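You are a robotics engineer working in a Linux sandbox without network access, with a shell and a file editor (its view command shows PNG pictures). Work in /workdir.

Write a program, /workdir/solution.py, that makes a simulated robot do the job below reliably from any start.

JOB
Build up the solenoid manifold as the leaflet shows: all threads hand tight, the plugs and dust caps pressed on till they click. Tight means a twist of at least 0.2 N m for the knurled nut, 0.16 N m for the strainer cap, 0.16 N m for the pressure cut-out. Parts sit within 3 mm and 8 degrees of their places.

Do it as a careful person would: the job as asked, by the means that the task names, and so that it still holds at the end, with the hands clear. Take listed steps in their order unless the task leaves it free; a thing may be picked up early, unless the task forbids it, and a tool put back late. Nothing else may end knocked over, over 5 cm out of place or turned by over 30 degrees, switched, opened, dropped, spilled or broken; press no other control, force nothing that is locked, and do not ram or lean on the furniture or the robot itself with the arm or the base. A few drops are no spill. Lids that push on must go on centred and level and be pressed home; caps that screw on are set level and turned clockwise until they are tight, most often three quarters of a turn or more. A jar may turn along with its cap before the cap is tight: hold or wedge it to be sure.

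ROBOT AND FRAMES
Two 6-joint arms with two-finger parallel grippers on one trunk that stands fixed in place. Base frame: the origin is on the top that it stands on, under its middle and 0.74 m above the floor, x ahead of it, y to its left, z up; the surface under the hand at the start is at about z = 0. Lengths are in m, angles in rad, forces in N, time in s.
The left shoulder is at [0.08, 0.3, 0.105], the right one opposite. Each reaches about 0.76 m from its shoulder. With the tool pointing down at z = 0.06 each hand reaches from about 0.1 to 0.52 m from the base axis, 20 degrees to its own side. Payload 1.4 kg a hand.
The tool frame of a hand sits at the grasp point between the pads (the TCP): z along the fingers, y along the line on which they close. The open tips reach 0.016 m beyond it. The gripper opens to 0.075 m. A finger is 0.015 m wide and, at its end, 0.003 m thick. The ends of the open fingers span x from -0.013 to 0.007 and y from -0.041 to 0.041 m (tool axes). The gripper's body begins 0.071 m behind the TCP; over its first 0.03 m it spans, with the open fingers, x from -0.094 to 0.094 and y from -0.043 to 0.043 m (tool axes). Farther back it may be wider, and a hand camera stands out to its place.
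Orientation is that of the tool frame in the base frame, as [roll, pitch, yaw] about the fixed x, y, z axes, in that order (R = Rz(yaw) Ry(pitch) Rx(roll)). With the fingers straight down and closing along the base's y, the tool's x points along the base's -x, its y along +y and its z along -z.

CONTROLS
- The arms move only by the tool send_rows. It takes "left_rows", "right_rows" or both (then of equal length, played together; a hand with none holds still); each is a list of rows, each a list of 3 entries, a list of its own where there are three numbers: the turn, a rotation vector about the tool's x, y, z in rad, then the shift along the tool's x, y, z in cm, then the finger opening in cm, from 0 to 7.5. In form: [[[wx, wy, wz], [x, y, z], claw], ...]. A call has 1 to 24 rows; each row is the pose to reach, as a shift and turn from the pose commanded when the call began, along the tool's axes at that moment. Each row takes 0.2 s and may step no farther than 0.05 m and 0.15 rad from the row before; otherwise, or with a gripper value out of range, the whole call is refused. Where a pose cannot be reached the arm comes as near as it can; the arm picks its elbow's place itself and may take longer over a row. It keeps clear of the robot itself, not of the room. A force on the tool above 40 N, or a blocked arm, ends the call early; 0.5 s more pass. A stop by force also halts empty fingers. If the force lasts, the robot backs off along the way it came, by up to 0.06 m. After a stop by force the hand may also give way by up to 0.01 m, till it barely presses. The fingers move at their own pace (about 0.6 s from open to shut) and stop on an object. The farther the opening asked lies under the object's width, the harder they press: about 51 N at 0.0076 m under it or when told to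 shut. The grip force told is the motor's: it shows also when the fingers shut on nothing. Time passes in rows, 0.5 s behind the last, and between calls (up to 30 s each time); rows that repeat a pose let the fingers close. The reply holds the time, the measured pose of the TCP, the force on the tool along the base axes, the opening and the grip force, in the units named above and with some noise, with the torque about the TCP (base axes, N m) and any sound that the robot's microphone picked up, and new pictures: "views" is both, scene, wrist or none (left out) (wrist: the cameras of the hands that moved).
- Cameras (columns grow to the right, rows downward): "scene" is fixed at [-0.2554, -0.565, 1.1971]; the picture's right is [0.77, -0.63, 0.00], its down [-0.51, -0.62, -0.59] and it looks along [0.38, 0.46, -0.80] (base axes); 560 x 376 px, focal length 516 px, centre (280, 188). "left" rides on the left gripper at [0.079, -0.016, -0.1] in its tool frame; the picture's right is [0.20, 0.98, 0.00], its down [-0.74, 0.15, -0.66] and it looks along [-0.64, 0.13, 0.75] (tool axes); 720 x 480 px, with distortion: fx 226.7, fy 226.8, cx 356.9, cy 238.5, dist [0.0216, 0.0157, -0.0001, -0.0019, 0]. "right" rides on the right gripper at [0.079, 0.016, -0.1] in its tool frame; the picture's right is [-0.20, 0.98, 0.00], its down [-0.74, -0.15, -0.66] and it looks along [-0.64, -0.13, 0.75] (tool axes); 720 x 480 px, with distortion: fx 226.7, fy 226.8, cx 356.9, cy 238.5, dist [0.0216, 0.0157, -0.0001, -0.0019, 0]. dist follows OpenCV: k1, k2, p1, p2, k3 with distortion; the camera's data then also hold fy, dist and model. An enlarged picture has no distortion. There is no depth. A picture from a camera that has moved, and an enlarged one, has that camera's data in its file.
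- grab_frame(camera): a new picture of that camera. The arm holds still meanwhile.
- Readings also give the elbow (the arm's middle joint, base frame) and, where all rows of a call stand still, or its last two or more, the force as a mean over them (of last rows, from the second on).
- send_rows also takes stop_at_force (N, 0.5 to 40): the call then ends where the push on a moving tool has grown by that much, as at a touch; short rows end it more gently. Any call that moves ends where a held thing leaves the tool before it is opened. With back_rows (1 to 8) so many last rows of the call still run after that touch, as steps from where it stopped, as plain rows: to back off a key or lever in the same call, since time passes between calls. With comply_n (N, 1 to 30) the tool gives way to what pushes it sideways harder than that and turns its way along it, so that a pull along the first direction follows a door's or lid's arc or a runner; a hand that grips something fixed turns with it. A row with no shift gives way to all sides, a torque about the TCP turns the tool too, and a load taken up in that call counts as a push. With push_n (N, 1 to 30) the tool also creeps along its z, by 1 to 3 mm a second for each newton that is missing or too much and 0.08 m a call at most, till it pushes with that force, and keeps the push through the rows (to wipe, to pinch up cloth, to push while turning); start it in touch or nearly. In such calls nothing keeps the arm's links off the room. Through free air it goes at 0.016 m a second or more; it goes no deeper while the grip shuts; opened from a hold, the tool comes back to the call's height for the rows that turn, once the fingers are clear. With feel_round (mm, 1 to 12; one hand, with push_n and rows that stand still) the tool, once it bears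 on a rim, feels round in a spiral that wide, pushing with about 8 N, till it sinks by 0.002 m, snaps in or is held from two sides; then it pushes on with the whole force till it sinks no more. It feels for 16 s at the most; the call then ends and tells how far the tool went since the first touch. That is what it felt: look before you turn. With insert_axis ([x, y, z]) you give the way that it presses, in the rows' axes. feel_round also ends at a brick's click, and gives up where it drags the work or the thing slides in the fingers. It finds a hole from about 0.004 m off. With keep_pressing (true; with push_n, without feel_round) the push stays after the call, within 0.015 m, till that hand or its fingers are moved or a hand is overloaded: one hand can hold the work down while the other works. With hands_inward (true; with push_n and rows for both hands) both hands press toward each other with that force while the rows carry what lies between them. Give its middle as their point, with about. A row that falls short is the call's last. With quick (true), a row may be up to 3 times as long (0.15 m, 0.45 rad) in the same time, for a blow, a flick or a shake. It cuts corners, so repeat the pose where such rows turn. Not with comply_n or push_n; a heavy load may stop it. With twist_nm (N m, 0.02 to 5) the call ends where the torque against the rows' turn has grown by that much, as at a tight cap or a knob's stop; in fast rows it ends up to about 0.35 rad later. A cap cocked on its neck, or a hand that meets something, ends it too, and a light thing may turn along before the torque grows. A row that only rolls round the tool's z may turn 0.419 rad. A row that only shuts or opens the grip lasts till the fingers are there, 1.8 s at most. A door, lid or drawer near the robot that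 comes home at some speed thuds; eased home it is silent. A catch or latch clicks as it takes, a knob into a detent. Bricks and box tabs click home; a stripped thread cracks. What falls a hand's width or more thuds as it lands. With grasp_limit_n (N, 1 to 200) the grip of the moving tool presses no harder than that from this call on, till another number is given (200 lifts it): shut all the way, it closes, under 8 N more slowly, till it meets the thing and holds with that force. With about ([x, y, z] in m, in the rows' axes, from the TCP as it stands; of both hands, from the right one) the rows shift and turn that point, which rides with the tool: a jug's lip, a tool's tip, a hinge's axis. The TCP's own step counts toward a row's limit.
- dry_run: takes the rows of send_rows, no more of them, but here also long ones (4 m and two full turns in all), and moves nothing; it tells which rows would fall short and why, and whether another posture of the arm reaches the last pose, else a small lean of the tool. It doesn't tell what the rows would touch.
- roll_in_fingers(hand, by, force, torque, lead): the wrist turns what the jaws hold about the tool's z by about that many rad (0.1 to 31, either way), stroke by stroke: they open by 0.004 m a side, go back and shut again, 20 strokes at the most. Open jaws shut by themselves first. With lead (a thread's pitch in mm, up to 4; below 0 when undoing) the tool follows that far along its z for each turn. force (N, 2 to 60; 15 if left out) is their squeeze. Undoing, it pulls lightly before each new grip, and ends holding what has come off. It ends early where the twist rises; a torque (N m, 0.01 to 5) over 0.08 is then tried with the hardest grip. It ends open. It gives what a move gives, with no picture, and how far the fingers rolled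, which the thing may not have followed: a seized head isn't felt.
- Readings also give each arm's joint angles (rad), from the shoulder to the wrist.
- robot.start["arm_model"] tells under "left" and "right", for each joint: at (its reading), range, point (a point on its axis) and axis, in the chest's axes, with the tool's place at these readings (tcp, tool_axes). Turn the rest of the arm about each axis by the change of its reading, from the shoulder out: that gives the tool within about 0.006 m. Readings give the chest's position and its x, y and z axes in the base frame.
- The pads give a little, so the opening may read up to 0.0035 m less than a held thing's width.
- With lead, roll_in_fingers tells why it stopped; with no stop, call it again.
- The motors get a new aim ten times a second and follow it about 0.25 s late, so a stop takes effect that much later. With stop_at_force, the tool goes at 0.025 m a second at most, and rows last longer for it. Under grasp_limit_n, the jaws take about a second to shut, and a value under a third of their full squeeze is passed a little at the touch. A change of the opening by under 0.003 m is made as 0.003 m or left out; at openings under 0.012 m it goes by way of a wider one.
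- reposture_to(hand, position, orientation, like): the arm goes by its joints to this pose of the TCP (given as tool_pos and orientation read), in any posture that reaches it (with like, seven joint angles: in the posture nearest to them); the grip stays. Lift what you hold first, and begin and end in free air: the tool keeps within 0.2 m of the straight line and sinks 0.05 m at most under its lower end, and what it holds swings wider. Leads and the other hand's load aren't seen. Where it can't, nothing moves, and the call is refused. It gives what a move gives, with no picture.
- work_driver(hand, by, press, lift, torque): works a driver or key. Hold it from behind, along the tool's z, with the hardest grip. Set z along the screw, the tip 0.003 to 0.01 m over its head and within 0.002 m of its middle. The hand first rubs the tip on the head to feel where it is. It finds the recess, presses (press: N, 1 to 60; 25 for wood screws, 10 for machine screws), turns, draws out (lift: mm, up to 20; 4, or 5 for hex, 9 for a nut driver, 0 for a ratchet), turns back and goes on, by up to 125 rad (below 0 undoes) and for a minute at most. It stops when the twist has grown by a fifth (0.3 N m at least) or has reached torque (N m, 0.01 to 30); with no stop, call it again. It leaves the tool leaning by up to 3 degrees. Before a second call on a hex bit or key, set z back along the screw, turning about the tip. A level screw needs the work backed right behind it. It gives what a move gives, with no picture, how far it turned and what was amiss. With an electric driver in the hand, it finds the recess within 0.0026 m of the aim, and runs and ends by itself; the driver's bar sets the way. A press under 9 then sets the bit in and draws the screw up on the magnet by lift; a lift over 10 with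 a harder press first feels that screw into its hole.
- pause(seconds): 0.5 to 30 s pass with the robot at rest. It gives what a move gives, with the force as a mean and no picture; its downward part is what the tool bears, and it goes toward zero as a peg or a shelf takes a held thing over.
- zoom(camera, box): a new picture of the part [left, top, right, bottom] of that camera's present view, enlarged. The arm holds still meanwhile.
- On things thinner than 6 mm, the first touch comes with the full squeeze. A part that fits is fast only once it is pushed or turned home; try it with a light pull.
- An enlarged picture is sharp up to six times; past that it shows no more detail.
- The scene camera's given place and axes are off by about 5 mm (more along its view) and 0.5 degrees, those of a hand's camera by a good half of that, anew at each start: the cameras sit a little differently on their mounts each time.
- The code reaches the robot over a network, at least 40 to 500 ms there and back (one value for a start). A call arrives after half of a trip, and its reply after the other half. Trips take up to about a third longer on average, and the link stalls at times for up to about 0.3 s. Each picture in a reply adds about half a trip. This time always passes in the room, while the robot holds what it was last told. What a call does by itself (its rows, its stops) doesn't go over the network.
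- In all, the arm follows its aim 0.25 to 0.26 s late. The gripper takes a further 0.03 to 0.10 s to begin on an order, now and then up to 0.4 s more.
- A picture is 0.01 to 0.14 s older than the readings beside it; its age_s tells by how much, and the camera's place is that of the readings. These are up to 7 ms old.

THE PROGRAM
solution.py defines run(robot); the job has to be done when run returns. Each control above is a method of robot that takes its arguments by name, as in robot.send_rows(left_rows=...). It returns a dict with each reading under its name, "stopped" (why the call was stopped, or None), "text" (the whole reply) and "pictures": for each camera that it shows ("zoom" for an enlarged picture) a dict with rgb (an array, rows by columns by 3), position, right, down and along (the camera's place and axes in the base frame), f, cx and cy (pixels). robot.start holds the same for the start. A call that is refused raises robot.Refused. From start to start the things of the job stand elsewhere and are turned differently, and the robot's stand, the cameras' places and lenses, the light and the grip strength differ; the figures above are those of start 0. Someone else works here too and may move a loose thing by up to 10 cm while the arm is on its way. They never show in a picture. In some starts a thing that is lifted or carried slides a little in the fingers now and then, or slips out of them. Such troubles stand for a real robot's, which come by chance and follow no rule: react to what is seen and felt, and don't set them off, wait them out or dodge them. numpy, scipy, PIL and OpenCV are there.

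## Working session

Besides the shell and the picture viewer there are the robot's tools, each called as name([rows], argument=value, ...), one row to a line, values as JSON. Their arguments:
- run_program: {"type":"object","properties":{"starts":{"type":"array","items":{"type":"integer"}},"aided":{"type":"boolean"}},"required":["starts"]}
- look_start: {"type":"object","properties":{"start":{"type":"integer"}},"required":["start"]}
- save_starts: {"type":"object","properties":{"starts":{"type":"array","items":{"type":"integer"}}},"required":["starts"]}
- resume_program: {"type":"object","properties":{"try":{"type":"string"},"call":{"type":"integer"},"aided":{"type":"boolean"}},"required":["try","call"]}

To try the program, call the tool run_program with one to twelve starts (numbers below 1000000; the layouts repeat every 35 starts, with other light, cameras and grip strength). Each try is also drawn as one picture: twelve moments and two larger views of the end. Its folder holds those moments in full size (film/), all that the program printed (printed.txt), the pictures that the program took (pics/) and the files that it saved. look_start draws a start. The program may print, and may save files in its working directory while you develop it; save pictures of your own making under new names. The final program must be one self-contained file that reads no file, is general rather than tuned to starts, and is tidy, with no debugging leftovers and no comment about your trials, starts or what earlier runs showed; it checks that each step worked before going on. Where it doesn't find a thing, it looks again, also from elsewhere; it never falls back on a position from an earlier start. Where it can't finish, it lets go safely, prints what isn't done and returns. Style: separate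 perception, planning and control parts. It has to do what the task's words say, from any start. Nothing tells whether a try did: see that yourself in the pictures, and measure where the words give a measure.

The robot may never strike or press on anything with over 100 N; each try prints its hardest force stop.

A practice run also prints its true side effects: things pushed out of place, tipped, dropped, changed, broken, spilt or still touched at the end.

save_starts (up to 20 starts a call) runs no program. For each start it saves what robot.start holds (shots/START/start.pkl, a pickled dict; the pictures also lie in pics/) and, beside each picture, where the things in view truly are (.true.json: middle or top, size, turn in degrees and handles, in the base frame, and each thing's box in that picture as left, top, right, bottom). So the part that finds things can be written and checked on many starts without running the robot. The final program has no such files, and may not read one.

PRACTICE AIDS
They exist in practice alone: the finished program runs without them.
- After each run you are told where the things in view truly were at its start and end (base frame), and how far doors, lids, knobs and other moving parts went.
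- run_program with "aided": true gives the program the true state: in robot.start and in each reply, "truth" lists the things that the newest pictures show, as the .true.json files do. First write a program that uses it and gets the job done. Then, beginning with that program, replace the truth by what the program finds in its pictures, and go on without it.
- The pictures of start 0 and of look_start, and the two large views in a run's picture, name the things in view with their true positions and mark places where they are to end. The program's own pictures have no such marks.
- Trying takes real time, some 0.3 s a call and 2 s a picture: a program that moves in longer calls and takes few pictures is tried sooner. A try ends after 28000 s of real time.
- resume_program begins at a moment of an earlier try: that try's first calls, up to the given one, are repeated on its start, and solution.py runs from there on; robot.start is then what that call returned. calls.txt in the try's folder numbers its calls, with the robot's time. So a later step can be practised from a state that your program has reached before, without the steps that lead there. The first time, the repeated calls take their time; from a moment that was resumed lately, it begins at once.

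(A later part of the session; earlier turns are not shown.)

```bash
cd /workdir && cat src/head.py src/a_geometry.py src/b_models.py
```

```text
import collections
import contextlib
import functools
import itertools

import cv2
import numpy as np
from scipy.spatial.transform import Rotation

# =====================================================================================================================
# Geometry: poses are 4 x 4 matrices, lengths are in metres unless a name or a docstring says otherwise
# =====================================================================================================================

MM = 1e-3
DEG = np.pi / 180
X, Y, Z = np.eye(3)
RANDOM = np.random.default_rng(0)


def rot(vector):
    return cv2.Rodrigues(np.asarray(vector, float))[0]


def rotvec(matrix):
    return Rotation.from_matrix(matrix[:3, :3]).as_rotvec()


def pose(position=(0, 0, 0), turn=(0, 0, 0)):
    """A pose from a position and a rotation, which is a vector or a matrix."""
    result = np.eye(4)
    result[:3, :3] = turn if np.ndim(turn) == 2 else rot(turn)
    result[:3, 3] = position
    return result


def inv(frame):
    return pose(-frame[:3, :3].T @ frame[:3, 3], frame[:3, :3].T)


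def apply(frame, points):
    return np.asarray(points, float) @ frame[:3, :3].T + frame[:3, 3]


def nudged(frame, step):
    """The frame shifted by step[:3] and turned about its own origin by step[3:], both in the outer axes."""
    return pose(frame[:3, 3] + step[:3], rot(step[3:]) @ frame[:3, :3])


def shifted(frame, shift):
    return pose(frame[:3, 3] + shift, frame[:3, :3])


def difference(to, start):
    """The step with which nudged() takes one frame to the other."""
    return np.r_[to[:3, 3] - start[:3, 3], rotvec(to[:3, :3] @ start[:3, :3].T)]


def separation(one, other):
    """How far apart two frames are: the distance and the angle."""
    return np.linalg.norm(difference(one, other).reshape(2, 3), axis=1)


def unit(vectors):
    return vectors / (np.linalg.norm(vectors, axis=-1, keepdims=True) + 1e-12)


def heading(vector):
    return np.arctan2(vector[1], vector[0])


def turn_between(a, b):
    """The shortest rotation vector that takes direction a to direction b."""
    axis = np.cross(a, b)
    return unit(axis) * np.arctan2(np.linalg.norm(axis), np.dot(a, b))


class Solid:
    """A convex body lofted through rings of corners, with one colour class."""

    def __init__(self, rings, colour, sharp=True):
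        rings = np.asarray(rings, float)
        count, sides = rings.shape[:2]
        self.colour, self.sharp, self.rings = colour, sharp, rings
        self.corners = rings.reshape(-1, 3)
        self.middle = (self.corners.min(0) + self.corners.max(0)) / 2
        self.half = np.ptp(self.corners, axis=0) / 2
        self.radius = np.linalg.norm(self.corners - self.middle, axis=1).max()
        ahead = np.roll(rings, -1, axis=1)
        walls = np.cross(ahead[1:] - rings[:-1], rings[1:] - ahead[:-1]).reshape(-1, 3)
        caps = [np.cross(ring, np.roll(ring, -1, axis=0)).sum(0) for ring in (rings[0], rings[-1])]
        spots = np.r_[(rings[:-1] + rings[1:] + ahead[:-1] + ahead[1:]).reshape(-1, 3) / 4, rings[[0, -1]].mean(1)]
        normals = unit(np.r_[walls, caps])
        self.normals = normals * np.sign(((spots - self.corners.mean(0)) * normals).sum(1))[:, None]
        self.offsets = (self.normals * spots).sum(1)
        index = np.arange(count * sides).reshape(count, sides)
        foot, top = np.full((1, sides), len(walls)), np.full((1, sides), len(walls) + 1)
        self.edges = np.r_[np.c_[index.ravel(), np.roll(index, -1, 1).ravel()],
                           np.c_[index[:-1].ravel(), index[1:].ravel()]]
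        self.faces = np.r_[np.c_[np.r_[foot, index[:-1]].ravel(), np.r_[index[:-1], top].ravel()],
                           np.c_[index[:-1].ravel(), np.roll(index[:-1], 1, 1).ravel()]]
        self.creases = (self.normals[self.faces[:, 0]] * self.normals[self.faces[:, 1]]).sum(1) < np.cos(28 * DEG)

    def moved(self, frame):
        return Solid(apply(frame, self.rings), self.colour, self.sharp)

    def outline(self, eye):
        """The edges that can show from a viewpoint: creases with a face toward it, and the silhouette."""
        facing = (self.normals @ eye > self.offsets)[self.faces]
        return np.flatnonzero((facing[:, 0] != facing[:, 1]) | (self.creases & facing.any(1)))

    def hit(self, eye, rays):
        """Which unit rays from the eye meet the body, how far off, and on which face."""
        toward = self.middle - eye
        along = rays @ toward
        near = np.flatnonzero((along > 0) & (toward @ toward - along ** 2 < self.radius ** 2))
        rate = rays[near] @ self.normals.T
        reach = (self.offsets - 1e-5 - self.normals @ eye) / np.where(np.abs(rate) < 1e-9, 1e-9, rate)
        entries = np.where(rate < 0, reach, -np.inf)
        entry = entries.max(1, initial=-np.inf)
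        met = (entry > 0) & (entry < np.where(rate > 0, reach, np.inf).min(1, initial=np.inf))
        return near[met], entry[met], entries[met].argmax(1)

    def distance(self, points):
        """A close lower bound of the points' distance from the body; below zero inside it."""
        return (points @ self.normals.T - self.offsets).max(1)


def placed(rings, at, axis):
    """Rings given in millimetres about the z axis, turned onto another axis and put at a place."""
    return (np.asarray(rings, float) @ rot(turn_between(Z, axis)).T + at) * MM


def lathe(profile, colour, at=(0, 0, 0), axis=Z, sides=32, phase=0.0, sharp=True):
    """A turned or, with few sides, a faceted body from (radius, height) pairs in millimetres."""
    angles = phase + 2 * np.pi * np.arange(sides) / sides
    grow = 1 / np.cos(np.pi / sides) if sides <= 8 else 2 / (1 + np.cos(np.pi / sides))
    return Solid(placed([np.c_[r * grow * np.cos(angles), r * grow * np.sin(angles), np.full(sides, z)]
                         for r, z in profile], at, axis), colour, sharp)


def rod(radius, low, high, colour, **place):
    return lathe([(radius, low), (radius, high)], colour, **place)


def block(xs, ys, zs, colour, bevel=0.0, at=(0, 0, 0), sharp=True):
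    """A box between limits in millimetres, with its edges bevelled if asked."""
    def ring(z, inset, cut):
        (x0, x1), (y0, y1) = (xs[0] + inset, xs[1] - inset), (ys[0] + inset, ys[1] - inset)
        if not bevel:
            return [(x0, y0, z), (x1, y0, z), (x1, y1, z), (x0, y1, z)]
        return [(x0 + cut, y0, z), (x1 - cut, y0, z), (x1, y0 + cut, z), (x1, y1 - cut, z),
                (x1 - cut, y1, z), (x0 + cut, y1, z), (x0, y1 - cut, z), (x0, y0 + cut, z)]

    levels = [(zs[0], 0, 0), (zs[1], 0, 0)]
    if bevel:
        levels = [(zs[0], bevel, 0.01), (zs[0] + bevel, 0, bevel), (zs[1] - bevel, 0, bevel), (zs[1], bevel, 0.01)]
    return Solid(placed([ring(*level) for level in levels], at, Z), colour, sharp)


def tube(inner, outer, low, high, colour, sides=20):
    """A hollow cylinder as a list of convex staves."""
    staves = []
    for k in range(sides):
        a, b = (np.array([np.cos(t), np.sin(t)]) * 2 / (1 + np.cos(np.pi / sides))
                for t in 2 * np.pi * np.array([k - 0.01, k + 1.01]) / sides)
        staves.append(Solid(np.array([[(*p, z) for p in (inner * a, outer * a, outer * b, inner * b)]
                                      for z in (low, high)]) * MM, colour))
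    return staves


class Shape:
    """Solids that belong together."""

    def __init__(self, solids):
        self.solids = solids
        self.corners = np.concatenate([solid.corners for solid in solids])
        self.middle = (self.corners.min(0) + self.corners.max(0)) / 2
        self.half = np.ptp(self.corners, axis=0) / 2
        self.radius = np.linalg.norm(self.corners - self.middle, axis=1).max()


def box_distance(thing, points):
    """The points' distance from the bounding box of a solid or a shape."""
    beyond = np.abs(points - thing.middle) - thing.half
    outside = np.maximum(beyond, 0)
    return np.sqrt(np.einsum("ij,ij->i", outside, outside)) + np.minimum(beyond.max(1), 0)


class Body:
    """A shape at a pose."""

    def __init__(self, shape, frame):
        self.shape, self.frame = shape, frame

    @property
    def middle(self):
        return apply(self.frame, self.shape.middle)


def clearances(bodies, centres, radii, most):
    """How far each sphere is from the nearest of the bodies, up to a most."""
    result = np.full(len(centres), float(most))
    low, high = (centres - radii[:, None]).min(0, initial=9), (centres + radii[:, None]).max(0, initial=-9)
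    for body in bodies:
        if np.linalg.norm(body.middle - np.clip(body.middle, low, high)) > body.shape.radius + most:
            continue
        local = apply(inv(body.frame), centres)
        near = np.flatnonzero(box_distance(body.shape, local) - radii < result)
        local, sizes = local[near], radii[near]
        for solid in body.shape.solids if len(near) else ():
            rough = box_distance(solid, local) - sizes
            close = np.flatnonzero(rough < result[near])
            exact = np.maximum(rough[close], solid.distance(local[close]) - sizes[close])
            result[near[close]] = np.minimum(result[near[close]], exact)
    return result


def carrying(offset):
    """Takes a step of a frame to the step of a point that rides with it at an offset."""
    return np.block([[np.eye(3), np.cross(offset, np.eye(3))], [np.zeros((3, 3)), np.eye(3)]])


def turning(frame):
    """Takes a step from a frame's axes to the outer ones."""
    return np.kron(np.eye(2), frame[:3, :3])


def spread_of(shifts, turns, frame=np.eye(4), about=np.zeros(3)):
    """The covariance of a pose from deviations along a frame's axes; it turns about a point off its origin."""
    carry = carrying(-about) @ turning(frame)
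    return carry @ np.diag(np.r_[np.broadcast_to(shifts, 3), np.broadcast_to(turns, 3)] ** 2) @ carry.T
# =====================================================================================================================
# Models: the parts, the fixtures and the robot, with sizes in millimetres
# =====================================================================================================================

WOOD, DARK, SLATE, LIGHT, STEEL, BRASS, COPPER, RED, GREEN, BLUE, ANY = range(11)

# Share, mean and spread of (log red/green, log blue/green, log brightness), relative to the bench's wood.
COLOUR_MODES = {
    WOOD: [(0.9, (0, 0, -0.05), (0.04, 0.06, 0.22)), (0.1, (-0.02, 0.03, -0.5), (0.04, 0.07, 0.25))],
    DARK: [(0.8, (-0.15, 0.27, -1.2), (0.06, 0.08, 0.45)), (0.2, (-0.05, 0.12, -1.7), (0.1, 0.12, 0.4))],
    SLATE: [(1, (-0.14, 0.27, -0.75), (0.06, 0.08, 0.35))],
    LIGHT: [(0.6, (-0.17, 0.26, 0.2), (0.05, 0.07, 0.25)), (0.4, (-0.14, 0.23, -0.5), (0.06, 0.08, 0.35))],
    STEEL: [(0.7, (0, 0.04, -0.55), (0.07, 0.12, 0.35)), (0.3, (-0.16, 0.27, 0), (0.05, 0.07, 0.4))],
    BRASS: [(1, (0.1, -0.65, -0.7), (0.12, 0.22, 0.55))],
    COPPER: [(1, (0.38, -0.18, -0.5), (0.2, 0.17, 0.45))],
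    RED: [(1, (1.1, 0.2, -0.85), (0.24, 0.13, 0.45))],
    GREEN: [(1, (-0.9, -0.28, -1.0), (0.3, 0.18, 0.5))],
    BLUE: [(1, (-0.62, 0.85, -0.65), (0.18, 0.16, 0.5))],
}

TOOL_DOWN = np.diag([-1.0, 1.0, -1.0])
TIP = 16 * MM
WIDEST = 75 * MM

Grip = collections.namedtuple("Grip", "width height depth spins aside", defaults=[(0,), 0])
Grasp = collections.namedtuple("Grasp", "frame width cost")


class Kind:
    """A kind of part, standing on its origin: its looks, its hull, the sides it can rest on and its grasps.

    A grip closes across the part's upright axis at a height, with the finger tips a depth beyond that point."""

    def __init__(self, name, solids, hull, ups, grips, squeeze, turned=True):
        self.name, self.shape, self.hull, self.squeeze = name, Shape(solids), Shape(hull), squeeze
        self.turned, self.height = turned, self.hull.corners[:, 2].max()
        self.colour = max(solids, key=lambda solid: solid.half.prod()).colour
        turns = [rot(np.pi * X if up[2] < 0 else turn_between(up, Z)) for up in ups]
        self.rests = [pose(-(self.hull.corners @ turn[2]).min() * Z - (turn @ self.hull.middle) * (1, 1, 0), turn)
                      for turn in turns]
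        pitches = sorted({*range(-180, 180, 15), *(side * p for side in (-1, 1) for p in (7, 38, 52, 128, 142))})
        self.grasps = [Grasp(pose(np.array([0, grip.aside, grip.height]) * MM, spin * DEG * Z)
                             @ pose(turn=rot(pitch * DEG * Y) @ TOOL_DOWN) @ pose((grip.depth * MM - TIP) * Z), grip.width * MM, 0.3 * rank)
                       for rank, grip in enumerate(grips) for spin in grip.spins for pitch in pitches]
        # The turns about its axis that leave the part as it is.
        self.spins = np.array([pose(turn=spin * DEG * Z) for spin in range(0, 360, 15 if turned else 360)])


def coil_solids(colour):
    walls = [((-13.3, -11), (-10.3, 10.3)), ((11, 13.3), (-10.3, 10.3)), ((-13.3, 13.3), (8.1, 10.3)),
             ((-13.3, 13.3), (-10.3, -8.1))]
    return [block((-19, 19), (-19, 19), (0, 40), colour), rod(12.6, 39, 40.05, LIGHT), rod(7.1, 39, 40.1, ANY),
            block((-14.3, 14.3), (-19.05, 0), (25.5, 36), LIGHT), block((-13.4, 13.4), (-52, -19), (0.4, 10.4), colour),
            *[block(xs, ys, (10.4, 20.8), DARK, at=(0, -39, 0)) for xs, ys in walls]]


def coil_kind(name, colour):
    hull = [block((-19, 19), (-19, 19), (0, 40), ANY), block((-13.4, 13.4), (-52, -19), (0.4, 20.8), ANY)]
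    return Kind(name, coil_solids(colour), hull, [Z, X, -X, -Y, -Z],
                [Grip(38, 19, 7, (90, 270)), Grip(38, 31, 6, (0, 180))], 30, turned=False)


def dust_cap_kind(name, colour):
    return Kind(name, [lathe([(10.8, 0), (10.8, 13.9), (9.9, 16)], colour)], [rod(10.8, 0, 16, ANY, sides=12)],
                [Z, X, -Z], [Grip(21.6, 9, 5)], 35)


RING = Kind("seal ring", tube(8, 12, 0, 8, DARK), [rod(11.6, 0, 8, ANY, sides=12)], [Z, X],
            [Grip(23, 4, 2.5)], 5)
NUT = Kind("knurled nut", [lathe([(12.3, 0), (13.6, 2), (13.6, 14.5), (12.6, 16)], BRASS), rod(6, -0.05, 16.05, ANY)],
           [rod(13.5, 0, 16, ANY, sides=12)], [Z, X], [Grip(27, 9, 5)], 25)
STRAINER_CAP = Kind("strainer cap", [lathe([(17.75, 0), (17.75, 24.7), (15.9, 27)], BRASS), rod(13, -0.05, 1, ANY)],
                    [rod(17.75, 0, 27, ANY, sides=12)], [Z, X, -Z], [Grip(35.5, 17, 7)], 30)
STRAINER = Kind("mesh strainer", [rod(9.85, 0, 41.9, STEEL), rod(10, 41.9, 48, STEEL), rod(10, 48, 48.02, LIGHT),
                                  rod(7.6, 47, 48.05, DARK)],
                [rod(10, 0, 48, ANY, sides=12)], [Z, X], [Grip(20, 39, 6), Grip(20, 30, 5)], 10)
CUT_OUT = Kind("pressure cut-out",
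               [rod(8.6, 0, 10.3, BRASS, sharp=False), lathe([(10.8, 10.3), (13.2, 11.9), (13.2, 18.6)], STEEL),
                rod(13.5, 18.6, 22.5, RED), lathe([(14, 22.5), (14, 43.5), (12.2, 45)], LIGHT), rod(7.7, 45, 46, DARK)],
               [rod(9, 0, 10.3, ANY, sides=12), rod(13.2, 10.3, 46, ANY, sides=12)], [X, Z, -Z],
               [Grip(26.5, 32, 6)], 25)
PLUG = Kind("coil plug",
            [block((-9.3, 9.3), (-6.85, 6.85), (0, 9.3), DARK), block((-12.5, 12.5), (-12.5, 12.5), (9.3, 36), LIGHT, 2.5),
             rod(7.4, 12.5, 18.5, LIGHT, at=(0, 0, 22.9), axis=-Y, sides=6),
             lathe([(6.75, 18.5), (6.75, 25.2), (5.8, 25.9)], DARK, at=(0, 0, 22.9), axis=-Y)],
            [block((-9.3, 9.3), (-6.85, 6.85), (0, 9.3), ANY), block((-12.5, 12.5), (-12.5, 12.5), (9.3, 36), ANY),
             rod(7.4, 12.5, 25.9, ANY, at=(0, 0, 22.9), axis=-Y, sides=8)], [X, -X, Z, -Y, -Z],
            [Grip(25, 25, 6, (90, 270)), Grip(38.4, 22.9, 6, (0, 180), -6.7)], 30, turned=False)
RED_CAP, BLUE_CAP = dust_cap_kind("red dust cap", RED), dust_cap_kind("blue dust cap", BLUE)
BLUE_COIL, GREEN_COIL = coil_kind("blue coil", BLUE), coil_kind("green coil", GREEN)
RED_COIL = coil_kind("red coil", RED)

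POSTS = (-72, 0, 72)
HOUSING, NIPPLE, STUB = -148, 148, 61.9


def manifold_solids():
    """The manifold about the bench under its middle post; x runs from the housing to the nipple, y to the back."""
    solids = [block((-184, 184), (-29.1, 84.1), (0, 8), SLATE), rod(7, HOUSING, NIPPLE, COPPER, at=(0, 0, 28.6), axis=X),
              block((-45.3, 45.3), (-24.9, -12.3), (8, 8.1), LIGHT)]
    for x in POSTS:
        at, branch = (x, 0, 0), (x, 0, 28.6)
        solids += [block((-17, 17), (-16, 16), (15.5, 40), BRASS, 3, at=at),
                   rod(13.7, 40, 48.1, BRASS, at=at, sides=6, phase=np.pi / 6), rod(7, 48.1, 94.3, STEEL, at=at),
                   lathe([(5.8, 94.3), (5.8, 103), (5.2, 105.4)], STEEL, at=at),
                   block((-13.25, 13.25), (19.8, 22.7), (35.4, 71.2), STEEL, at=at),
                   rod(5.75, 0, 65.75, COPPER, at=branch, axis=Y), rod(6.7, 65.75, 77.2, BRASS, at=branch, axis=Y)]
    housing, nipple = (HOUSING, 0, 0), (NIPPLE, 0, 0)
    solids += [rod(14.55, 8, 72.7, BRASS, at=housing), rod(12.8, 72.7, 85.7, BRASS, at=housing),
               rod(10.7, 84.7, 85.75, ANY, at=housing), rod(11.2, 17.3, 44, BRASS, at=nipple, sides=6),
               rod(4, 44, 56.7, COPPER, at=nipple), rod(7.1, 56.7, 62.7, BRASS, at=nipple, sides=6),
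               lathe([(5.4, 62.7), (5.4, 71.3), (3.6, 73.7)], BRASS, at=nipple)]
    for x, side, colour in ((HOUSING, -1, RED), (NIPPLE, 1, BLUE)):
        solids += [rod(7.4, 0, STUB - 8, COPPER, at=(x, 0, 28.6), axis=Y), rod(7.4, 36.6, 65.1, COPPER, at=(x, STUB, 0)),
                   rod(6.5, 64.1, 65.15, ANY, at=(x, STUB, 0)),
                   rod(7.4, -8, 8, COPPER, at=(x, STUB - 5, 33.6), axis=unit(Y + Z), sharp=False),
                   block((x - 14.2, x + 14.2), (47.1, 77), (8, 8.1), colour),
                   block((-7.4, 7.4), (-14.2, 14.2), (8, 34.5), COPPER, at=(110 * side, 0, 0)),
                   *[rod(4.7, 8, 13, STEEL, at=(110 * side, y, 0), sides=6) for y in (-17.1, 70.4)]]
    return solids


MANIFOLD = Shape(manifold_solids())

# A part's place on the manifold (on a coil, if it has a base), how it goes on, the heights of its foot where it meets
# its seat, where it comes to rest without force and where it ends, and the turn (rad) that takes a thread home.
Step = collections.namedtuple("Step", "kind place method mouth rest seat turn base", defaults=[0, None])
COIL_STEPS = [Step(kind, (x, 0), "slide", 105.5, 56, 56) for kind, x in zip((BLUE_COIL, GREEN_COIL, RED_COIL), POSTS)]
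STEPS = [Step(STRAINER, (HOUSING, 0), "slide", 86, 58, 52),
         Step(RED_CAP, (HOUSING, STUB), "press", 65.5, 57, 56), Step(BLUE_CAP, (NIPPLE, STUB), "press", 65.5, 57, 56),
         Step(STRAINER_CAP, (HOUSING, 0), "screw", 86, 83, 78.3, 16), Step(CUT_OUT, (NIPPLE, 0), "screw", 74, 71, 65, 22),
         *[Step(RING, (x, 0), "slide", 105.5, 49, 48.1) for x in POSTS], *COIL_STEPS,
         *[Step(NUT, (x, 0), "screw", 105.5, 102, 96, 39) for x in POSTS],
         *[Step(PLUG, (0, -39), "press", 77, 75, 70, base=coil) for coil in COIL_STEPS]]

# What stands at a fixed place beside the manifold: the plug holder, the cans, the rail, and the floor round the bench.
HOLDER = Shape([block((-95, 95), (-22, 22), (0, 13), WOOD, at=(319, -26, 0)),
                *[block((-14.5, 14.5), (-13, 13), (13, 21), WOOD, at=(319 + x, -26, 0)) for x in (-64, 0, 64)]])
BACKGROUND = Shape([rod(50, 0, 260, ANY, at=(-505, 323, 0), sides=8), rod(50, 0, 260, ANY, at=(-610, 332, 0), sides=8),
                    block((-1500, 1500), (385, 1500), (0, 60), ANY), block((-1500, 1500), (440, 1500), (0, 300), ANY)])
FLOOR = Shape([block((-2500, -680), (-1500, 400), (-1, 0), ANY), block((680, 2500), (-1500, 400), (-1, 0), ANY),
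               block((-700, 700), (-1500, -395), (-1, 0), ANY)])


def leaflet_shape(half_width, ahead, foot):
    """The leaning board about the middle of its lower edge, and the foot behind it."""
    board = [block((-half_width, half_width), (-ahead, 2), (0, 299 + ahead), LIGHT),
             block((-200, 200), (-0.1, 0), (10, 287), ANY, sharp=False)]
    return Shape([*[solid.moved(pose(4 * MM * Z, -30.5 * DEG * X)) for solid in board],
                  block((-half_width, half_width), (20, 190), (0, foot), ANY, sharp=False)])


LEAFLET, LEAFLET_HULL, LEAFLET_ROOM = leaflet_shape(211, 0, 2), leaflet_shape(217, 4, 25), leaflet_shape(320, 30, 25)
LEAFLET_PLACE = pose((0.03, 0.183, 0))

# Where the manifold and the leaflet may stand before the robot, as long as they have not been found.
UNEXPLORED = Shape([block((200, 900), (-600, 600), (0, 106), ANY), block((520, 900), (-600, 600), (0, 300), ANY)])


def capsule(start, end, radius):
    """A solid round a line between two points."""
    start, line = np.array(start, float), np.subtract(end, start)
    length = np.linalg.norm(line)
    return lathe([(0.6 * radius, -radius), (radius, -0.4 * radius), (radius, length + 0.4 * radius),
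                  (0.6 * radius, length + radius)], ANY, at=start, axis=line / length, sides=10)


def beads(start, end, radius):
    """Spheres (x, y, z, radius in metres) along a line between two points."""
    count = 2 + int(np.linalg.norm(np.subtract(end, start)) / max(1.1 * radius, 5))
    return np.c_[np.linspace(start, end, count), np.full(count, radius)] * MM


MAST = Shape([rod(57, 0, 45, ANY, sides=12), capsule((0, 0, 40), (0, 0, 65), 41), capsule((-2, 0, 77), (-158, 0, 535), 24),
              capsule((-158, 0, 535), (-157, 0, 675), 30), capsule((-122, -38, 665), (-122, 38, 665), 38)])
PEDESTAL = Shape([rod(47, 0, 130, ANY, sides=12)])
FOOT_PLATE = Shape([block((-42, 42), (-104, 104), (0, 2), ANY)])

# Capsules on each moving link, in the upright posture and about the turntable's axis.
LIMBS = {1: [((20, 0, 105), (20, 0, 369), 40), ((20, -12, 369), (20, 12, 369), 46)],
         2: [((20, 0, 369), (-40, 0, 420), 46), ((-40, 0, 420), (-40, 0, 614), 38)],
         3: [((-40, -12, 614), (-40, 12, 614), 38), ((-60, 0, 630), (-95, 0, 688), 36)],
         4: [((-40, 0, 680), (-40, 0, 740), 33)]}
LIMB_SHAPES = {link: Shape([capsule(*limb) for limb in limbs]) for link, limbs in LIMBS.items()}
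LIMB_BEADS = {link: np.concatenate([beads(*limb) for limb in limbs]) for link, limbs in LIMBS.items()}
LIMB_BEADS[1] = LIMB_BEADS[1][LIMB_BEADS[1][:, 2] > 0.2]

# A finger in the tool's frame, level by level: z, its back's x, and its inner and outer y beyond half the opening.
FINGER = [(15.8, -4.4, 0, 2.7), (2.6, -15.9, 0, 5.3), (-10.3, -26.9, 0.7, 7.2), (-35.6, -51, 2.4, 17.9),
          (-52.4, -75, 4.1, 25.7)]
FINGER_FRONT = 6.3
PALM = Shape([block((-100, 8), (-66, 66), (-90, -50), ANY)])
HAND = Shape([*PALM.solids, capsule((-44, 0, -100), (-44, 0, -130), 32), block((0, 97), (-30, 30), (-126, -95), ANY)])


@functools.lru_cache(64)
def finger_shape(gap):
    """Both fingers at an opening in millimetres."""
    solids = []
    for side in (-1, 1):
        rings = np.array([[(x, side * (gap / 2 + y), z) for x, y in
                           ((FINGER_FRONT, inner), (FINGER_FRONT, outer), (back, outer), (back, inner))]
                          for z, back, inner, outer in FINGER]) * MM
        solids += [Solid(rings[k:k + 2], DARK) for k in range(len(rings) - 1)]
    return Shape(solids)


@functools.lru_cache(64)
def hand_beads(gap, camera_y):
    """Spheres that fill the gripper and its camera in the tool's frame, at an opening in millimetres."""
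    levels = np.array(FINGER[::-1])
    spheres = []
    for z in (14.4, 10.5, 6, 1, -5, -12, -20, -29, -39, -50):
        back, inner, outer = (np.interp(z, levels[:, 0], levels[:, k]) for k in (1, 2, 3))
        radius, back = (outer - inner) / 2, back - 2.5
        for y in (gap / 2 + inner + radius) * np.array([-1, 1]):
            spheres.append(beads((FINGER_FRONT + 1 - radius, y, z), (back + radius, y, z), radius))
    spheres += [beads((-85, y, -76), (-8, y, -76), 16) for y in (-28, 0, 28)]
    spheres += [beads((-92, -36, z), (-92, 36, z), 8) for z in (-62, -100)]
    spheres += [beads((-44, 0, -95), (-44, 0, -125), 31), beads((-10, camera_y, -100), (70, camera_y, -112), 9),
                beads((83, camera_y, -108), (85, camera_y, -114), 18)]
    spheres = np.concatenate(spheres)
    spheres[:, 3] += 0.012 * np.linalg.norm(spheres[:, :3] - TIP * Z, axis=1) * (spheres[:, 2] < 0)
    return spheres
```

```bash
cd /workdir && cat src/c_kinematics.py src/d_vision.py src/e_belief.py
```

```text
# =====================================================================================================================
# Kinematics
# =====================================================================================================================

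REAL_JOINTS = [0, 1, 3, 4, 5, 6]
UPRIGHT = np.array([0, 0, 0, 0, np.pi / 2, 0])


class Chain:
    """One arm's joints: a turntable, three parallel pitch joints, a yaw joint and a roll joint."""

    def __init__(self, model, chest):
        self.limits = np.array(model["range"])[REAL_JOINTS]
        self.at = np.array(model["at"])[REAL_JOINTS]
        self.points = np.array(model["point"])[REAL_JOINTS] + chest
        self.axes = unit(np.array(model["axis"])[REAL_JOINTS])
        self.tool = pose(model["tcp"] + chest, Rotation.from_matrix(np.transpose(model["tool_axes"])).as_matrix())
        links = self.links(UPRIGHT[None])[0]
        self.points = np.array([apply(link, point) for link, point in zip(links, self.points)])
        self.axes = np.round([link[:3, :3] @ axis for link, axis in zip(links, self.axes)])
        self.tool = pose((links[5] @ self.tool)[:3, 3])
        self.at, self.base = UPRIGHT, self.points[0, :2]
        self.wrist = np.array([self.points[5, 0], self.base[1], self.points[4, 2]])

    def links(self, joints):
        """For each row of joint angles, how each of the six links has moved from the model's posture."""
        moved, result = np.eye(4), []
        for point, axis, angle in zip(self.points, self.axes, (joints - self.at).T):
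            cross = np.cross(np.eye(3), axis)
            step = np.tile(np.eye(4), (len(joints), 1, 1))
            step[:, :3, :3] += np.sin(angle)[:, None, None] * cross + (1 - np.cos(angle))[:, None, None] * (cross @ cross)
            step[:, :3, 3] = point - step[:, :3, :3] @ point
            moved = moved @ step
            result.append(moved)
        return np.stack(result, 1)

    def forward(self, joints):
        tools = self.links(np.atleast_2d(joints))[:, 5] @ self.tool
        return tools if np.ndim(joints) == 2 else tools[0]

    def lines(self, joints):
        """A point on each joint's axis, the axes, and the tool's pose."""
        links = self.links(joints[None])[0]
        points = np.einsum("kij,kj->ki", links[:, :3, :3], self.points) + links[:, :3, 3]
        return points, np.einsum("kij,kj->ki", links[:, :3, :3], self.axes), links[5] @ self.tool

    def jacobian(self, joints):
        points, axes, tool = self.lines(joints)
        return np.r_[np.cross(axes, tool[:3, 3] - points).T, axes.T]

    def inverse(self, tools):
        """The elbow-up joint angles for each tool pose, and the least room (rad) that they leave to any limit."""
        tools = np.reshape(tools, (-1, 4, 4))
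        turn = tools[:, :3, :3]
        wrist = tools[:, :3, 3] + turn @ (self.wrist - self.tool[:3, 3]) - np.r_[self.base, 0]
        bearing = np.arctan2(wrist[:, 1], wrist[:, 0])
        local = Rotation.from_rotvec(-bearing[:, None] * Z).as_matrix() @ turn
        pitch = np.arctan2(local[:, 0, 2], local[:, 2, 2])
        pitch = (pitch + np.pi / 2) % (2 * np.pi) - np.pi / 2
        yaw, roll = -np.arcsin(np.clip(local[:, 1, 2], -1, 1)), np.arctan2(local[:, 1, 0], local[:, 1, 1])
        flat = self.points[:, 2] + 1j * (self.points[:, 0] - self.base[0])
        upper, fore, hand = flat[2] - flat[1], flat[3] - flat[2], self.wrist[2] - flat[3].real
        span = wrist[:, 2] + 1j * np.hypot(wrist[:, 0], wrist[:, 1]) - hand * np.exp(1j * pitch) - flat[1]
        cosine = (abs(span) ** 2 - abs(upper) ** 2 - abs(fore) ** 2) / (2 * abs(upper) * abs(fore))
        bend = np.arccos(np.clip(cosine, -1, 1))
        elbow = bend - np.angle(fore / upper)
        shoulder = np.angle(span / (upper + fore * np.exp(1j * elbow)))
        joints = UPRIGHT + np.c_[bearing, shoulder, elbow, pitch - shoulder - elbow, yaw, roll] * self.axes.sum(1)
        return joints, np.minimum(self.room(joints), np.where(cosine < 1, bend - 0.35, -1))

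    def room(self, joints):
        return np.minimum(joints - self.limits[:, 0], self.limits[:, 1] - joints).min(-1)

    def joints_at(self, tool):
        return self.inverse(tool)[0][0]


def tool_reading(reply, side):
    return pose(reply[side + "_tool_pos"], Rotation.from_euler("xyz", reply[side + "_orientation"]).as_matrix())
# =====================================================================================================================
# Perception, one picture at a time: colours, rendering, and fitting a known shape to what is seen
# =====================================================================================================================


def colour_features(rgb):
    logs = np.log(rgb.astype(np.float32) + 8)
    return np.stack([logs[..., 0] - logs[..., 1], logs[..., 2] - logs[..., 1], logs.mean(-1)], -1)


@functools.cache
def colour_table():
    """For a grid of colours relative to the bench's wood, how plausible each class is, from 0 to 1."""
    grid = np.stack(np.meshgrid(*[np.linspace(-2, 2, 81)] * 3, indexing="ij"), -1).astype(np.float32)
    density = np.zeros((ANY, *grid.shape[:3]), np.float32)
    for colour, modes in COLOUR_MODES.items():
        for share, mean, spread in modes:
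            density[colour] += share / np.prod(spread) * (1 + (((grid - mean) / spread) ** 2).sum(-1) / 8) ** -5.5
    plausible = np.minimum(1, 1.5 * np.sqrt(density / np.maximum(density.max(0), 1e-3)))
    return np.concatenate([plausible, np.ones((1, *grid.shape[:3]), np.float32)]).reshape(ANY + 1, -1)


class View:
    """A picture without distortion, with its camera's pose and the parts of the robot that hide some of it."""

    def __init__(self, picture):
        self.rgb, self.f, self.centre = picture["rgb"], picture["f"], np.array([picture["cx"], picture["cy"]]) - 0.5
        axes = np.array([picture["right"], picture["down"], picture["along"]]).T
        self.camera = pose(picture["position"], Rotation.from_matrix(axes).as_matrix())
        self.size = np.array(self.rgb.shape[1::-1])
        self.tone = cv2.GaussianBlur(self.rgb.astype(np.float32), (0, 0), 0.7)
        self.robot, self.wood = [], np.array([0.24, -0.38, 4.9])

    @property
    def eye(self):
        return self.camera[:3, 3]

    def weigh_wood(self, bodies, guess):
        """Takes the colour of the bare bench, against which all others are judged, from where no body hides it."""
        pixels = np.stack(np.meshgrid(*[np.linspace(8, size - 8, 30) for size in self.size]), -1).reshape(-1, 2)
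        rays = self.rays(pixels)
        bare = (cast([*bodies, *self.robot], self.eye, rays)[1] == WOOD) & (rays[:, 2] < -0.1)
        features, self.wood = colour_features(self.tone[self.index(pixels[bare])]), guess
        for spread in (0.14, 0.1, 0.06, 0.04):
            weights = np.exp(-0.5 * (((features - self.wood) / [spread, 1.5 * spread, 0.4]) ** 2).sum(1))
            self.wood = (weights @ features + guess) / (weights.sum() + 1)

    def shades(self):
        """For each pixel, its column of the colour table."""
        cells = np.clip(np.rint((colour_features(self.tone) - self.wood + 2) * 20), 0, 80)
        return (cells @ [81 * 81, 81, 1]).astype(np.int32)

    def project(self, points):
        local = apply(inv(self.camera), points)
        return self.f * local[..., :2] / np.maximum(local[..., 2:], 1e-3) + self.centre

    def scale(self, point):
        """Pixels to the metre at a point."""
        return self.f / max(apply(inv(self.camera), point)[2], 0.03)

    def rays(self, pixels):
        flat = (np.reshape(pixels, (-1, 2)) - self.centre) / self.f
        return unit(np.c_[flat, np.ones(len(flat))]) @ self.camera[:3, :3].T

    def on_plane(self, pixels, height):
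        rays = self.rays(pixels)
        return self.eye + rays * (height - self.eye[2]) / np.minimum(rays[:, 2:], -1e-3)

    def inside(self, pixels, margin=3):
        return ((pixels >= margin) & (pixels < self.size - 1 - margin)).all(-1)

    def index(self, pixels):
        cells = np.clip(np.rint(pixels), 0, self.size - 1).astype(int)
        return cells[..., 1], cells[..., 0]

    def suits(self, colours, pixels):
        """How well the colours of pixels suit classes."""
        return colour_table()[colours, self.shades[self.index(pixels)]]


def cast(bodies, eye, rays, blank=WOOD):
    """For each unit ray the distance, the colour class and the normal of the nearest surface."""
    depth, normal = np.full(len(rays), 9.0), np.zeros((len(rays), 3))
    colour = np.where((rays[:, 2] > -0.05) & (blank == WOOD), ANY, blank)
    for body in bodies:
        toward = body.middle - eye
        along = rays @ toward
        near = np.flatnonzero(toward @ toward - np.maximum(along, 0) ** 2 < body.shape.radius ** 2)
        local_eye, local_rays = apply(inv(body.frame), eye), rays[near] @ body.frame[:3, :3]
        for solid in body.shape.solids if len(near) else ():
            which, far, face = solid.hit(local_eye, local_rays)
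            nearer = far < depth[near[which]]
            which = near[which[nearer]]
            depth[which], colour[which] = far[nearer], solid.colour
            normal[which] = solid.normals[face[nearer]] @ body.frame[:3, :3].T
    return depth, colour, normal


class Outline:
    """Points along the edges of a body that should show in a view, with the colours on their two sides."""

    def __init__(self, view, body, others, most=600):
        local_eye = apply(inv(body.frame), view.eye)
        ends = np.concatenate([solid.corners[solid.edges[solid.outline(local_eye)]]
                               for solid in body.shape.solids if solid.sharp])
        ends = ends[(apply(inv(view.camera) @ body.frame, ends)[..., 2] > 0.02).all(1)]
        tips = view.project(apply(body.frame, ends))
        seen = ((tips.max(1) > 0) & (tips.min(1) < view.size)).all(1)
        ends, tips = ends[seen], tips[seen]
        lengths = np.linalg.norm(tips[:, 1] - tips[:, 0], axis=1)
        marks = np.arange(1, lengths.sum(), np.clip(lengths.sum() / (4 * most), 3, 8))
        edge = np.searchsorted(np.cumsum(lengths), marks)
        share = (np.cumsum(lengths)[edge] - marks) / lengths[edge]
        points = ends[edge, 1] + share[:, None] * (ends[edge, 0] - ends[edge, 1])
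        pixels = view.project(apply(body.frame, points))
        across = unit(tips[edge, 1] - tips[edge, 0]) @ [[0, 1], [-1, 0]]
        rays = view.rays([pixels, pixels - 1.5 * across, pixels + 1.5 * across])
        depth, colour, normal = (a.reshape(3, len(points), *a.shape[1:])
                                 for a in cast([body, *others, *view.robot], view.eye, rays))
        folded = ((normal[1] * normal[2]).sum(1) < 0.85) & (colour[1] != DARK)
        shown = (view.inside(pixels, 5) & (depth[0] > np.linalg.norm(points - local_eye, axis=1) - 0.6 * MM)
                 & ((colour[1] != colour[2]) | folded))
        self.view, self.points, self.across, self.colours = view, points[shown], across[shown], colour[1:, shown]
        self.pixels, self.weights = pixels[shown], np.where(colour[1] != colour[2], 1, 0.2)[shown]

    def strength(self, shifts):
        """Points by shifts: how much the picture looks like each edge that far from where it is expected."""
        view, across = self.view, self.across[:, None]
        pixels = self.pixels[:, None] + shifts
        before, after = (sum(cv2.remap(view.tone, (pixels + side * across + k * across @ [[0, 1], [-1, 0]])
                                       .astype(np.float32), None, cv2.INTER_LINEAR, borderMode=cv2.BORDER_REPLICATE)
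                             for k in (-0.8, 0.8)) for side in (-1, 1))
        step = (after - before) / ((after + before) / 2 + 50)
        mean = step.mean(2)
        contrast = np.sqrt(mean ** 2 + 3 * ((step - mean[..., None]) ** 2).sum(2))
        suited = [0.25 + 0.75 * view.suits(colour[:, None], pixels + side * across)
                  for colour, side in zip(self.colours, (-2.5, 2.5))]
        return contrast, suited[0] * suited[1]

    def best_shift(self, reach):
        """The shift of the whole outline in the picture that suits it best, and how well."""
        steps = np.linspace(-reach, reach, 2 * int(min(reach / 2, 14)) + 1)
        shifts = np.stack(np.meshgrid(steps, steps), -1).reshape(-1, 2)
        contrast, suited = self.strength(shifts)
        merit = (np.minimum(contrast / 0.15, 1) * suited).mean(0) * (1 - 0.1 * ((shifts / reach) ** 2).sum(1))
        return shifts[merit.argmax()], merit.max()

    def offsets(self, reach):
        """How far across each point the real edge lies, and how sure that is."""
        steps = np.arange(-reach - 1, reach + 2)
        contrast, suited = self.strength(steps[:, None] * self.across[:, None])
        left, middle, right = contrast[:, :-2], contrast[:, 1:-1], contrast[:, 2:]
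        offset = steps[1:-1] + np.clip(0.5 * (right - left) / (2 * middle - right - left + 1e-9), -0.5, 0.5)
        peak = ((middle >= left) & (middle > right)) * suited[:, 1:-1]
        best = (peak * np.minimum(middle, 0.4) ** 0.7 * np.exp(-(offset / reach) ** 2)).argmax(1)
        rows = np.arange(len(best))
        return offset[rows, best], (np.minimum(1, middle / 0.15) * peak)[rows, best]

    def gradient(self, frame):
        """How far each point moves across its edge in the picture for a step of the body's frame."""
        view, world = self.view, apply(frame, self.points)
        local = apply(inv(view.camera), world)
        slope = np.c_[self.across, -(self.across * local[:, :2]).sum(1) / local[:, 2]] * view.f / local[:, 2:]
        slope = slope @ view.camera[:3, :3].T
        return np.c_[slope, np.cross(world - frame[:3, 3], slope)]


Fit = collections.namedtuple("Fit", "frame quality information count")


def fit(view, body, others, spread, reach, start=None):
    """The pose that suits a body's edges best, given the covariance of its present one and a search width (px)."""
    prior, frame = np.linalg.inv(spread), body.frame if start is None else start
    result = Fit(frame, 0.0, np.zeros((6, 6)), 0)
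    for width in ([reach, 10] if reach > 12 else [reach] if reach > 6 else []) + [6, 4, 3, 3]:
        outline = Outline(view, Body(body.shape, frame), others)
        if len(outline.points) < 12:
            return result
        if width > 6:
            offset, sure = outline.across @ outline.best_shift(width)[0], np.ones(len(outline.points))
        else:
            offset, sure = outline.offsets(width)
        slope, step = outline.gradient(frame), np.zeros(6)
        worth = min(0.5, 60 / len(offset)) / max(1, width / 3) ** 2
        for _ in range(6):
            weights = worth * sure / (1 + ((offset - slope @ step) / max(1, width / 3) / (1 + 99 * (width > 6))) ** 2) ** 2
            information = slope.T @ (slope * weights[:, None])
            step = np.linalg.solve(information + prior, slope.T @ (weights * offset) - prior @ difference(frame, body.frame))
        frame = nudged(frame, step)
        quality = np.average(sure * (np.abs(offset - slope @ step) < 1.3), weights=outline.weights)
        result = Fit(frame, quality, information, len(offset))
    return result


def best_fit(view, body, others, spread, reach, enough, starts=(None,), retries=0):
    """The best of the fits from some starts, and from random ones as long as none is of enough quality."""
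    fits = [fit(view, body, others, spread, reach if start is None else 10, start) for start in starts]
    while retries and max(found.quality for found in fits) < enough:
        start = nudged(body.frame, np.linalg.cholesky(spread) @ RANDOM.normal(size=6))
        fits.append(fit(view, body, others, spread, reach, start))
        retries -= 1
    best = max(fits, key=lambda found: found.quality * min(found.count, 60))
    return fit(view, body, others, spread, 6, best.frame)


Match = collections.namedtuple("Match", "frame gain quality shown")


def match(view, shape, frames, others, reach):
    """Renders poses of a shape and slides them over the picture by up to reach (m); gives the best of each.

    The gain is the area (square mm) that the shape explains better than the other bodies and the bench do."""
    middle = apply(frames[0], shape.middle)
    cell, half = shape.radius / 17, 21
    slide, pitch = int(reach / cell) + 1, cell * view.scale(middle)
    steps = np.arange(-half - slide, half + slide + 1) * pitch
    pixels = view.project(middle) + np.stack(np.meshgrid(steps, steps), -1)
    depth, behind, _ = cast([*others, *view.robot], view.eye, view.rays(pixels))
    depth, behind = depth.reshape(pixels.shape[:2]), behind.reshape(pixels.shape[:2])
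    shown = view.inside(pixels) & (depth > np.linalg.norm(middle - view.eye) - min(shape.radius, 0.03))
    suits = sum(view.suits(slice(None), pixels + pitch * np.array(corner))
                for corner in itertools.product((-0.25, 0.25), repeat=2)) / 4
    square = np.ones((3, 3), np.uint8)
    known = np.max([suits[c] * cv2.dilate(np.uint8(behind == c), square) for c in np.unique(behind)], axis=0)
    rays = view.rays(pixels[slide:-slide, slide:-slide])
    drawn = np.array([cast([Body(shape, frame)], view.eye, rays, blank=-1)[1] for frame in frames])
    inner = drawn >= 0
    rim = np.array([cv2.dilate(np.uint8(mask).reshape(2 * half + 1, -1), square, iterations=3).ravel()
                    for mask in inner]) & ~inner

    def total(values, masks):
        windows = np.lib.stride_tricks.sliding_window_view(np.float32(values * shown), (2 * half + 1,) * 2)
        return windows.reshape(-1, masks.shape[1]) @ np.float32(masks.T)

    agreed = sum(total(suits[c], drawn == c) for c in np.unique(drawn[inner]))
    area, stray = total(1, inner), total(1 - known, rim)
    gain = (agreed - total(known, inner) - 0.5 * stray) * (cell / MM) ** 2
    quality = np.minimum(agreed / (area + 1), 1 - stray / (total(1, rim) + 1))
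    matches = []
    for k, best in enumerate(gain.argmax(0)):
        centre = apply(frames[k], shape.middle)
        shift = (np.array(divmod(best, 2 * slide + 1))[::-1] - slide) * pitch
        moved = shifted(frames[k], view.on_plane(view.project(centre) + shift, centre[2])[0] - centre)
        matches.append(Match(moved, gain[best, k], quality[best, k], area[best, k] / (inner[k].sum() + 1)))
    return sorted(matches, key=lambda found: -found.gain)


def presence(view, body, others):
    """From -1 to 1: how much better the picture's colours suit the scene with a body than without it."""
    steps = np.linspace(-1, 1, 41) * body.shape.radius * view.scale(body.middle)
    pixels = view.project(body.middle) + np.stack(np.meshgrid(steps, steps), -1).reshape(-1, 2)
    pixels = pixels[view.inside(pixels)]
    there, gone = (cast([*bodies, *others, *view.robot], view.eye, view.rays(pixels))[1] for bodies in ([body], []))
    telling = (there != gone) & (there != ANY) & (gone != ANY)
    return (view.suits(there, pixels) - view.suits(gone, pixels))[telling].sum() / (telling.sum() + 60)
# =====================================================================================================================
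# Perception over time: one Kalman filter for the errors of the arms and cameras and for the poses of all things
# =====================================================================================================================

BELIEF_SIZE = 6 * 34


class Uncertain:
    """A pose, with the slope that tells how it moves with the belief's errors."""

    def __init__(self, frame, slope=None):
        self.frame, self.slope = frame, np.zeros((6, BELIEF_SIZE)) if slope is None else slope

    def __matmul__(self, other):
        frame = self.frame @ other.frame
        return Uncertain(frame, carrying(frame[:3, 3] - self.frame[:3, 3]) @ self.slope
                         + turning(self.frame) @ other.slope)

    def inverse(self):
        return Uncertain(inv(self.frame), -turning(self.frame).T @ carrying(-self.frame[:3, 3]) @ self.slope)


class Belief:
    """Entries of six numbers each, poses or joint vectors, with the joint covariance of their errors."""

    def __init__(self):
        self.values, self.slots, self.covariance = {}, {}, np.zeros((BELIEF_SIZE, BELIEF_SIZE))

    def put(self, key, value, spread, slope=None):
        """Sets an entry whose error is the slope times the errors so far, plus new noise."""
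        slot = self.slots.setdefault(key, slice(6 * len(self.slots), 6 * len(self.slots) + 6))
        slope = np.zeros((6, BELIEF_SIZE)) if slope is None else slope
        rows = slope @ self.covariance
        self.covariance[slot], self.covariance[:, slot] = rows, rows.T
        self.covariance[slot, slot] = rows @ slope.T + spread
        self.values[key] = value

    def loosen(self, key, spread):
        self.covariance[self.slots[key], self.slots[key]] += spread

    def slope(self, key):
        return np.eye(BELIEF_SIZE)[self.slots[key]]

    def pose(self, key):
        return Uncertain(self.values[key], self.slope(key))

    def spread(self, uncertain):
        return uncertain.slope @ self.covariance @ uncertain.slope.T

    def observe(self, predict, measured, information, evidence):
        """Takes in a pose that was measured, with its information and the information vector left over at it."""
        before, step = dict(self.values), np.zeros(BELIEF_SIZE)
        for _ in range(3):
            expected = predict()
            shared = self.covariance @ expected.slope.T
            gain = shared @ np.linalg.inv(np.eye(6) + information @ expected.slope @ shared)
            step = gain @ (information @ (difference(measured, expected.frame) + expected.slope @ step) + evidence)
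            for key, slot in self.slots.items():
                self.values[key] = nudged(before[key], step[slot]) if before[key].ndim == 2 else before[key] + step[slot]
        self.covariance -= gain @ information @ shared.T
        self.covariance = (self.covariance + self.covariance.T) / 2


class ArmModel:
    """Where an arm truly is for given joint readings: offsets, gearing, sag, a displaced foot, and a local slack."""

    MIDDLE = np.array([0, 0.5, 1.2, 1.0, np.pi / 2, 0])
    MASSES = [(1, 1.5, (20, 0, 237)), (2, 1.0, (-10, 0, 490)), (3, 0.45, (-60, 0, 650)), (4, 0.4, (-40, 0, 723)),
              (5, 0.75, (-31, 0, 769))]
    OFFSET = np.diag([0.015, 0.015, 0.03, 0.07, 0.05, 0.05]) ** 2
    SLACK = spread_of(0.6 * MM, 0.2 * DEG)

    def __init__(self, belief, side, start):
        self.belief, self.side = belief, side
        self.chain = Chain(start["arm_model"][side], np.array(start["chest position"]))
        self.foot = pose([*self.chain.base, 0])
        self.mount = inv(tool_reading(start, side)) @ View(start["pictures"][side]).camera
        self.camera_y = round(self.mount[1, 3] / MM)
        self.last_seen = self.chain.joints_at(tool_reading(start, side))
        for name, value, spread in (
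                ("offset", np.zeros(6), self.OFFSET), ("gearing", np.zeros(6), np.eye(6) * 0.006 ** 2),
                ("sag", np.array([0, 1, 1, 6, 6, 6]) * 1e-3, np.diag(np.array([0.01, 1, 1, 5, 5, 5]) * 1e-3) ** 2),
                ("slack", np.eye(4), self.SLACK), ("mount", self.mount, spread_of(3 * MM, 0.25 * DEG))):
            belief.put((side, name), value, spread)
        # The finger tips start within millimetres of their reading: the foot makes up for what the offsets shift them.
        shift = np.diag([1, 1, 1, 0, 0, 0]) @ self.chain.jacobian(self.last_seen) @ belief.slope((side, "offset"))
        belief.put((side, "foot"), self.foot, spread_of(4.5 * MM, 0.5 * DEG), -shift)

    def entry(self, name):
        return self.belief.values[self.side, name]

    def weights(self, joints):
        """The torque that gravity puts on each joint, for rows of joint angles."""
        links, chain = self.chain.links(joints), self.chain
        points = np.einsum("nkij,kj->nki", links[..., :3, :3], chain.points) + links[..., :3, 3]
        axes, torques = np.einsum("nkij,kj->nki", links[..., :3, :3], chain.axes), np.zeros((len(joints), 6))
        for link, mass, place in self.MASSES:
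            arms = (links[:, link] @ self.foot @ np.r_[np.array(place) * MM, 1])[:, None, :3] - points
            torques[:, :link + 1] += 9.81 * mass * (axes[..., 1] * arms[..., 0] - axes[..., 0] * arms[..., 1])[:, :link + 1]
        return torques

    def error(self, joints):
        return (self.entry("offset") + self.entry("gearing") * (joints - self.MIDDLE)
                + self.entry("sag") * self.weights(joints))

    def links(self, joints):
        """For rows of readings, the true poses of the links about the foot, and of the tool."""
        links = self.entry("foot") @ inv(self.foot) @ self.chain.links(joints + self.error(joints))
        return links @ self.foot, links[:, 5] @ self.chain.tool @ self.entry("slack")

    def tool(self, joints):
        """The tool's true pose at a reading."""
        true = joints + self.error(joints[None])[0]
        slopes = [self.belief.slope((self.side, name)) * np.reshape(factor, (-1, 1)) for name, factor in
                  (("offset", 1), ("gearing", joints - self.MIDDLE), ("sag", self.weights(joints[None])))]
        reach = Uncertain(inv(self.foot) @ self.chain.forward(true), self.chain.jacobian(true) @ sum(slopes))
        return self.belief.pose((self.side, "foot")) @ reach @ self.belief.pose((self.side, "slack"))

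    def camera(self, joints):
        return self.tool(joints) @ self.belief.pose((self.side, "mount"))

    def inverse(self, tools):
        """The readings at which the tool truly has these poses, and the room that they leave to the limits."""
        joints, room = self.chain.inverse(self.foot @ inv(self.entry("foot")) @ tools @ inv(self.entry("slack")))
        near = np.flatnonzero(room > 0)
        joints[near] -= self.error(joints[near] - self.entry("offset"))
        room[near] = np.minimum(room[near], self.chain.room(joints[near]))
        return joints, room

    def forget(self, joints):
        """The slack that was learnt in one posture holds only near it, and the offsets creep as the arm moves."""
        moved = np.linalg.norm((joints - self.last_seen) * [1, 1, 1, 1, 1, 0.5])
        key, kept, self.last_seen = (self.side, "slack"), np.exp(-moved / 1.2), joints
        self.belief.loosen((self.side, "offset"), 0.0025 * moved * self.OFFSET)
        self.belief.put(key, nudged(np.eye(4), kept * difference(self.entry("slack"), np.eye(4))),
                        (1 - kept ** 2) * self.SLACK, kept * self.belief.slope(key))
```

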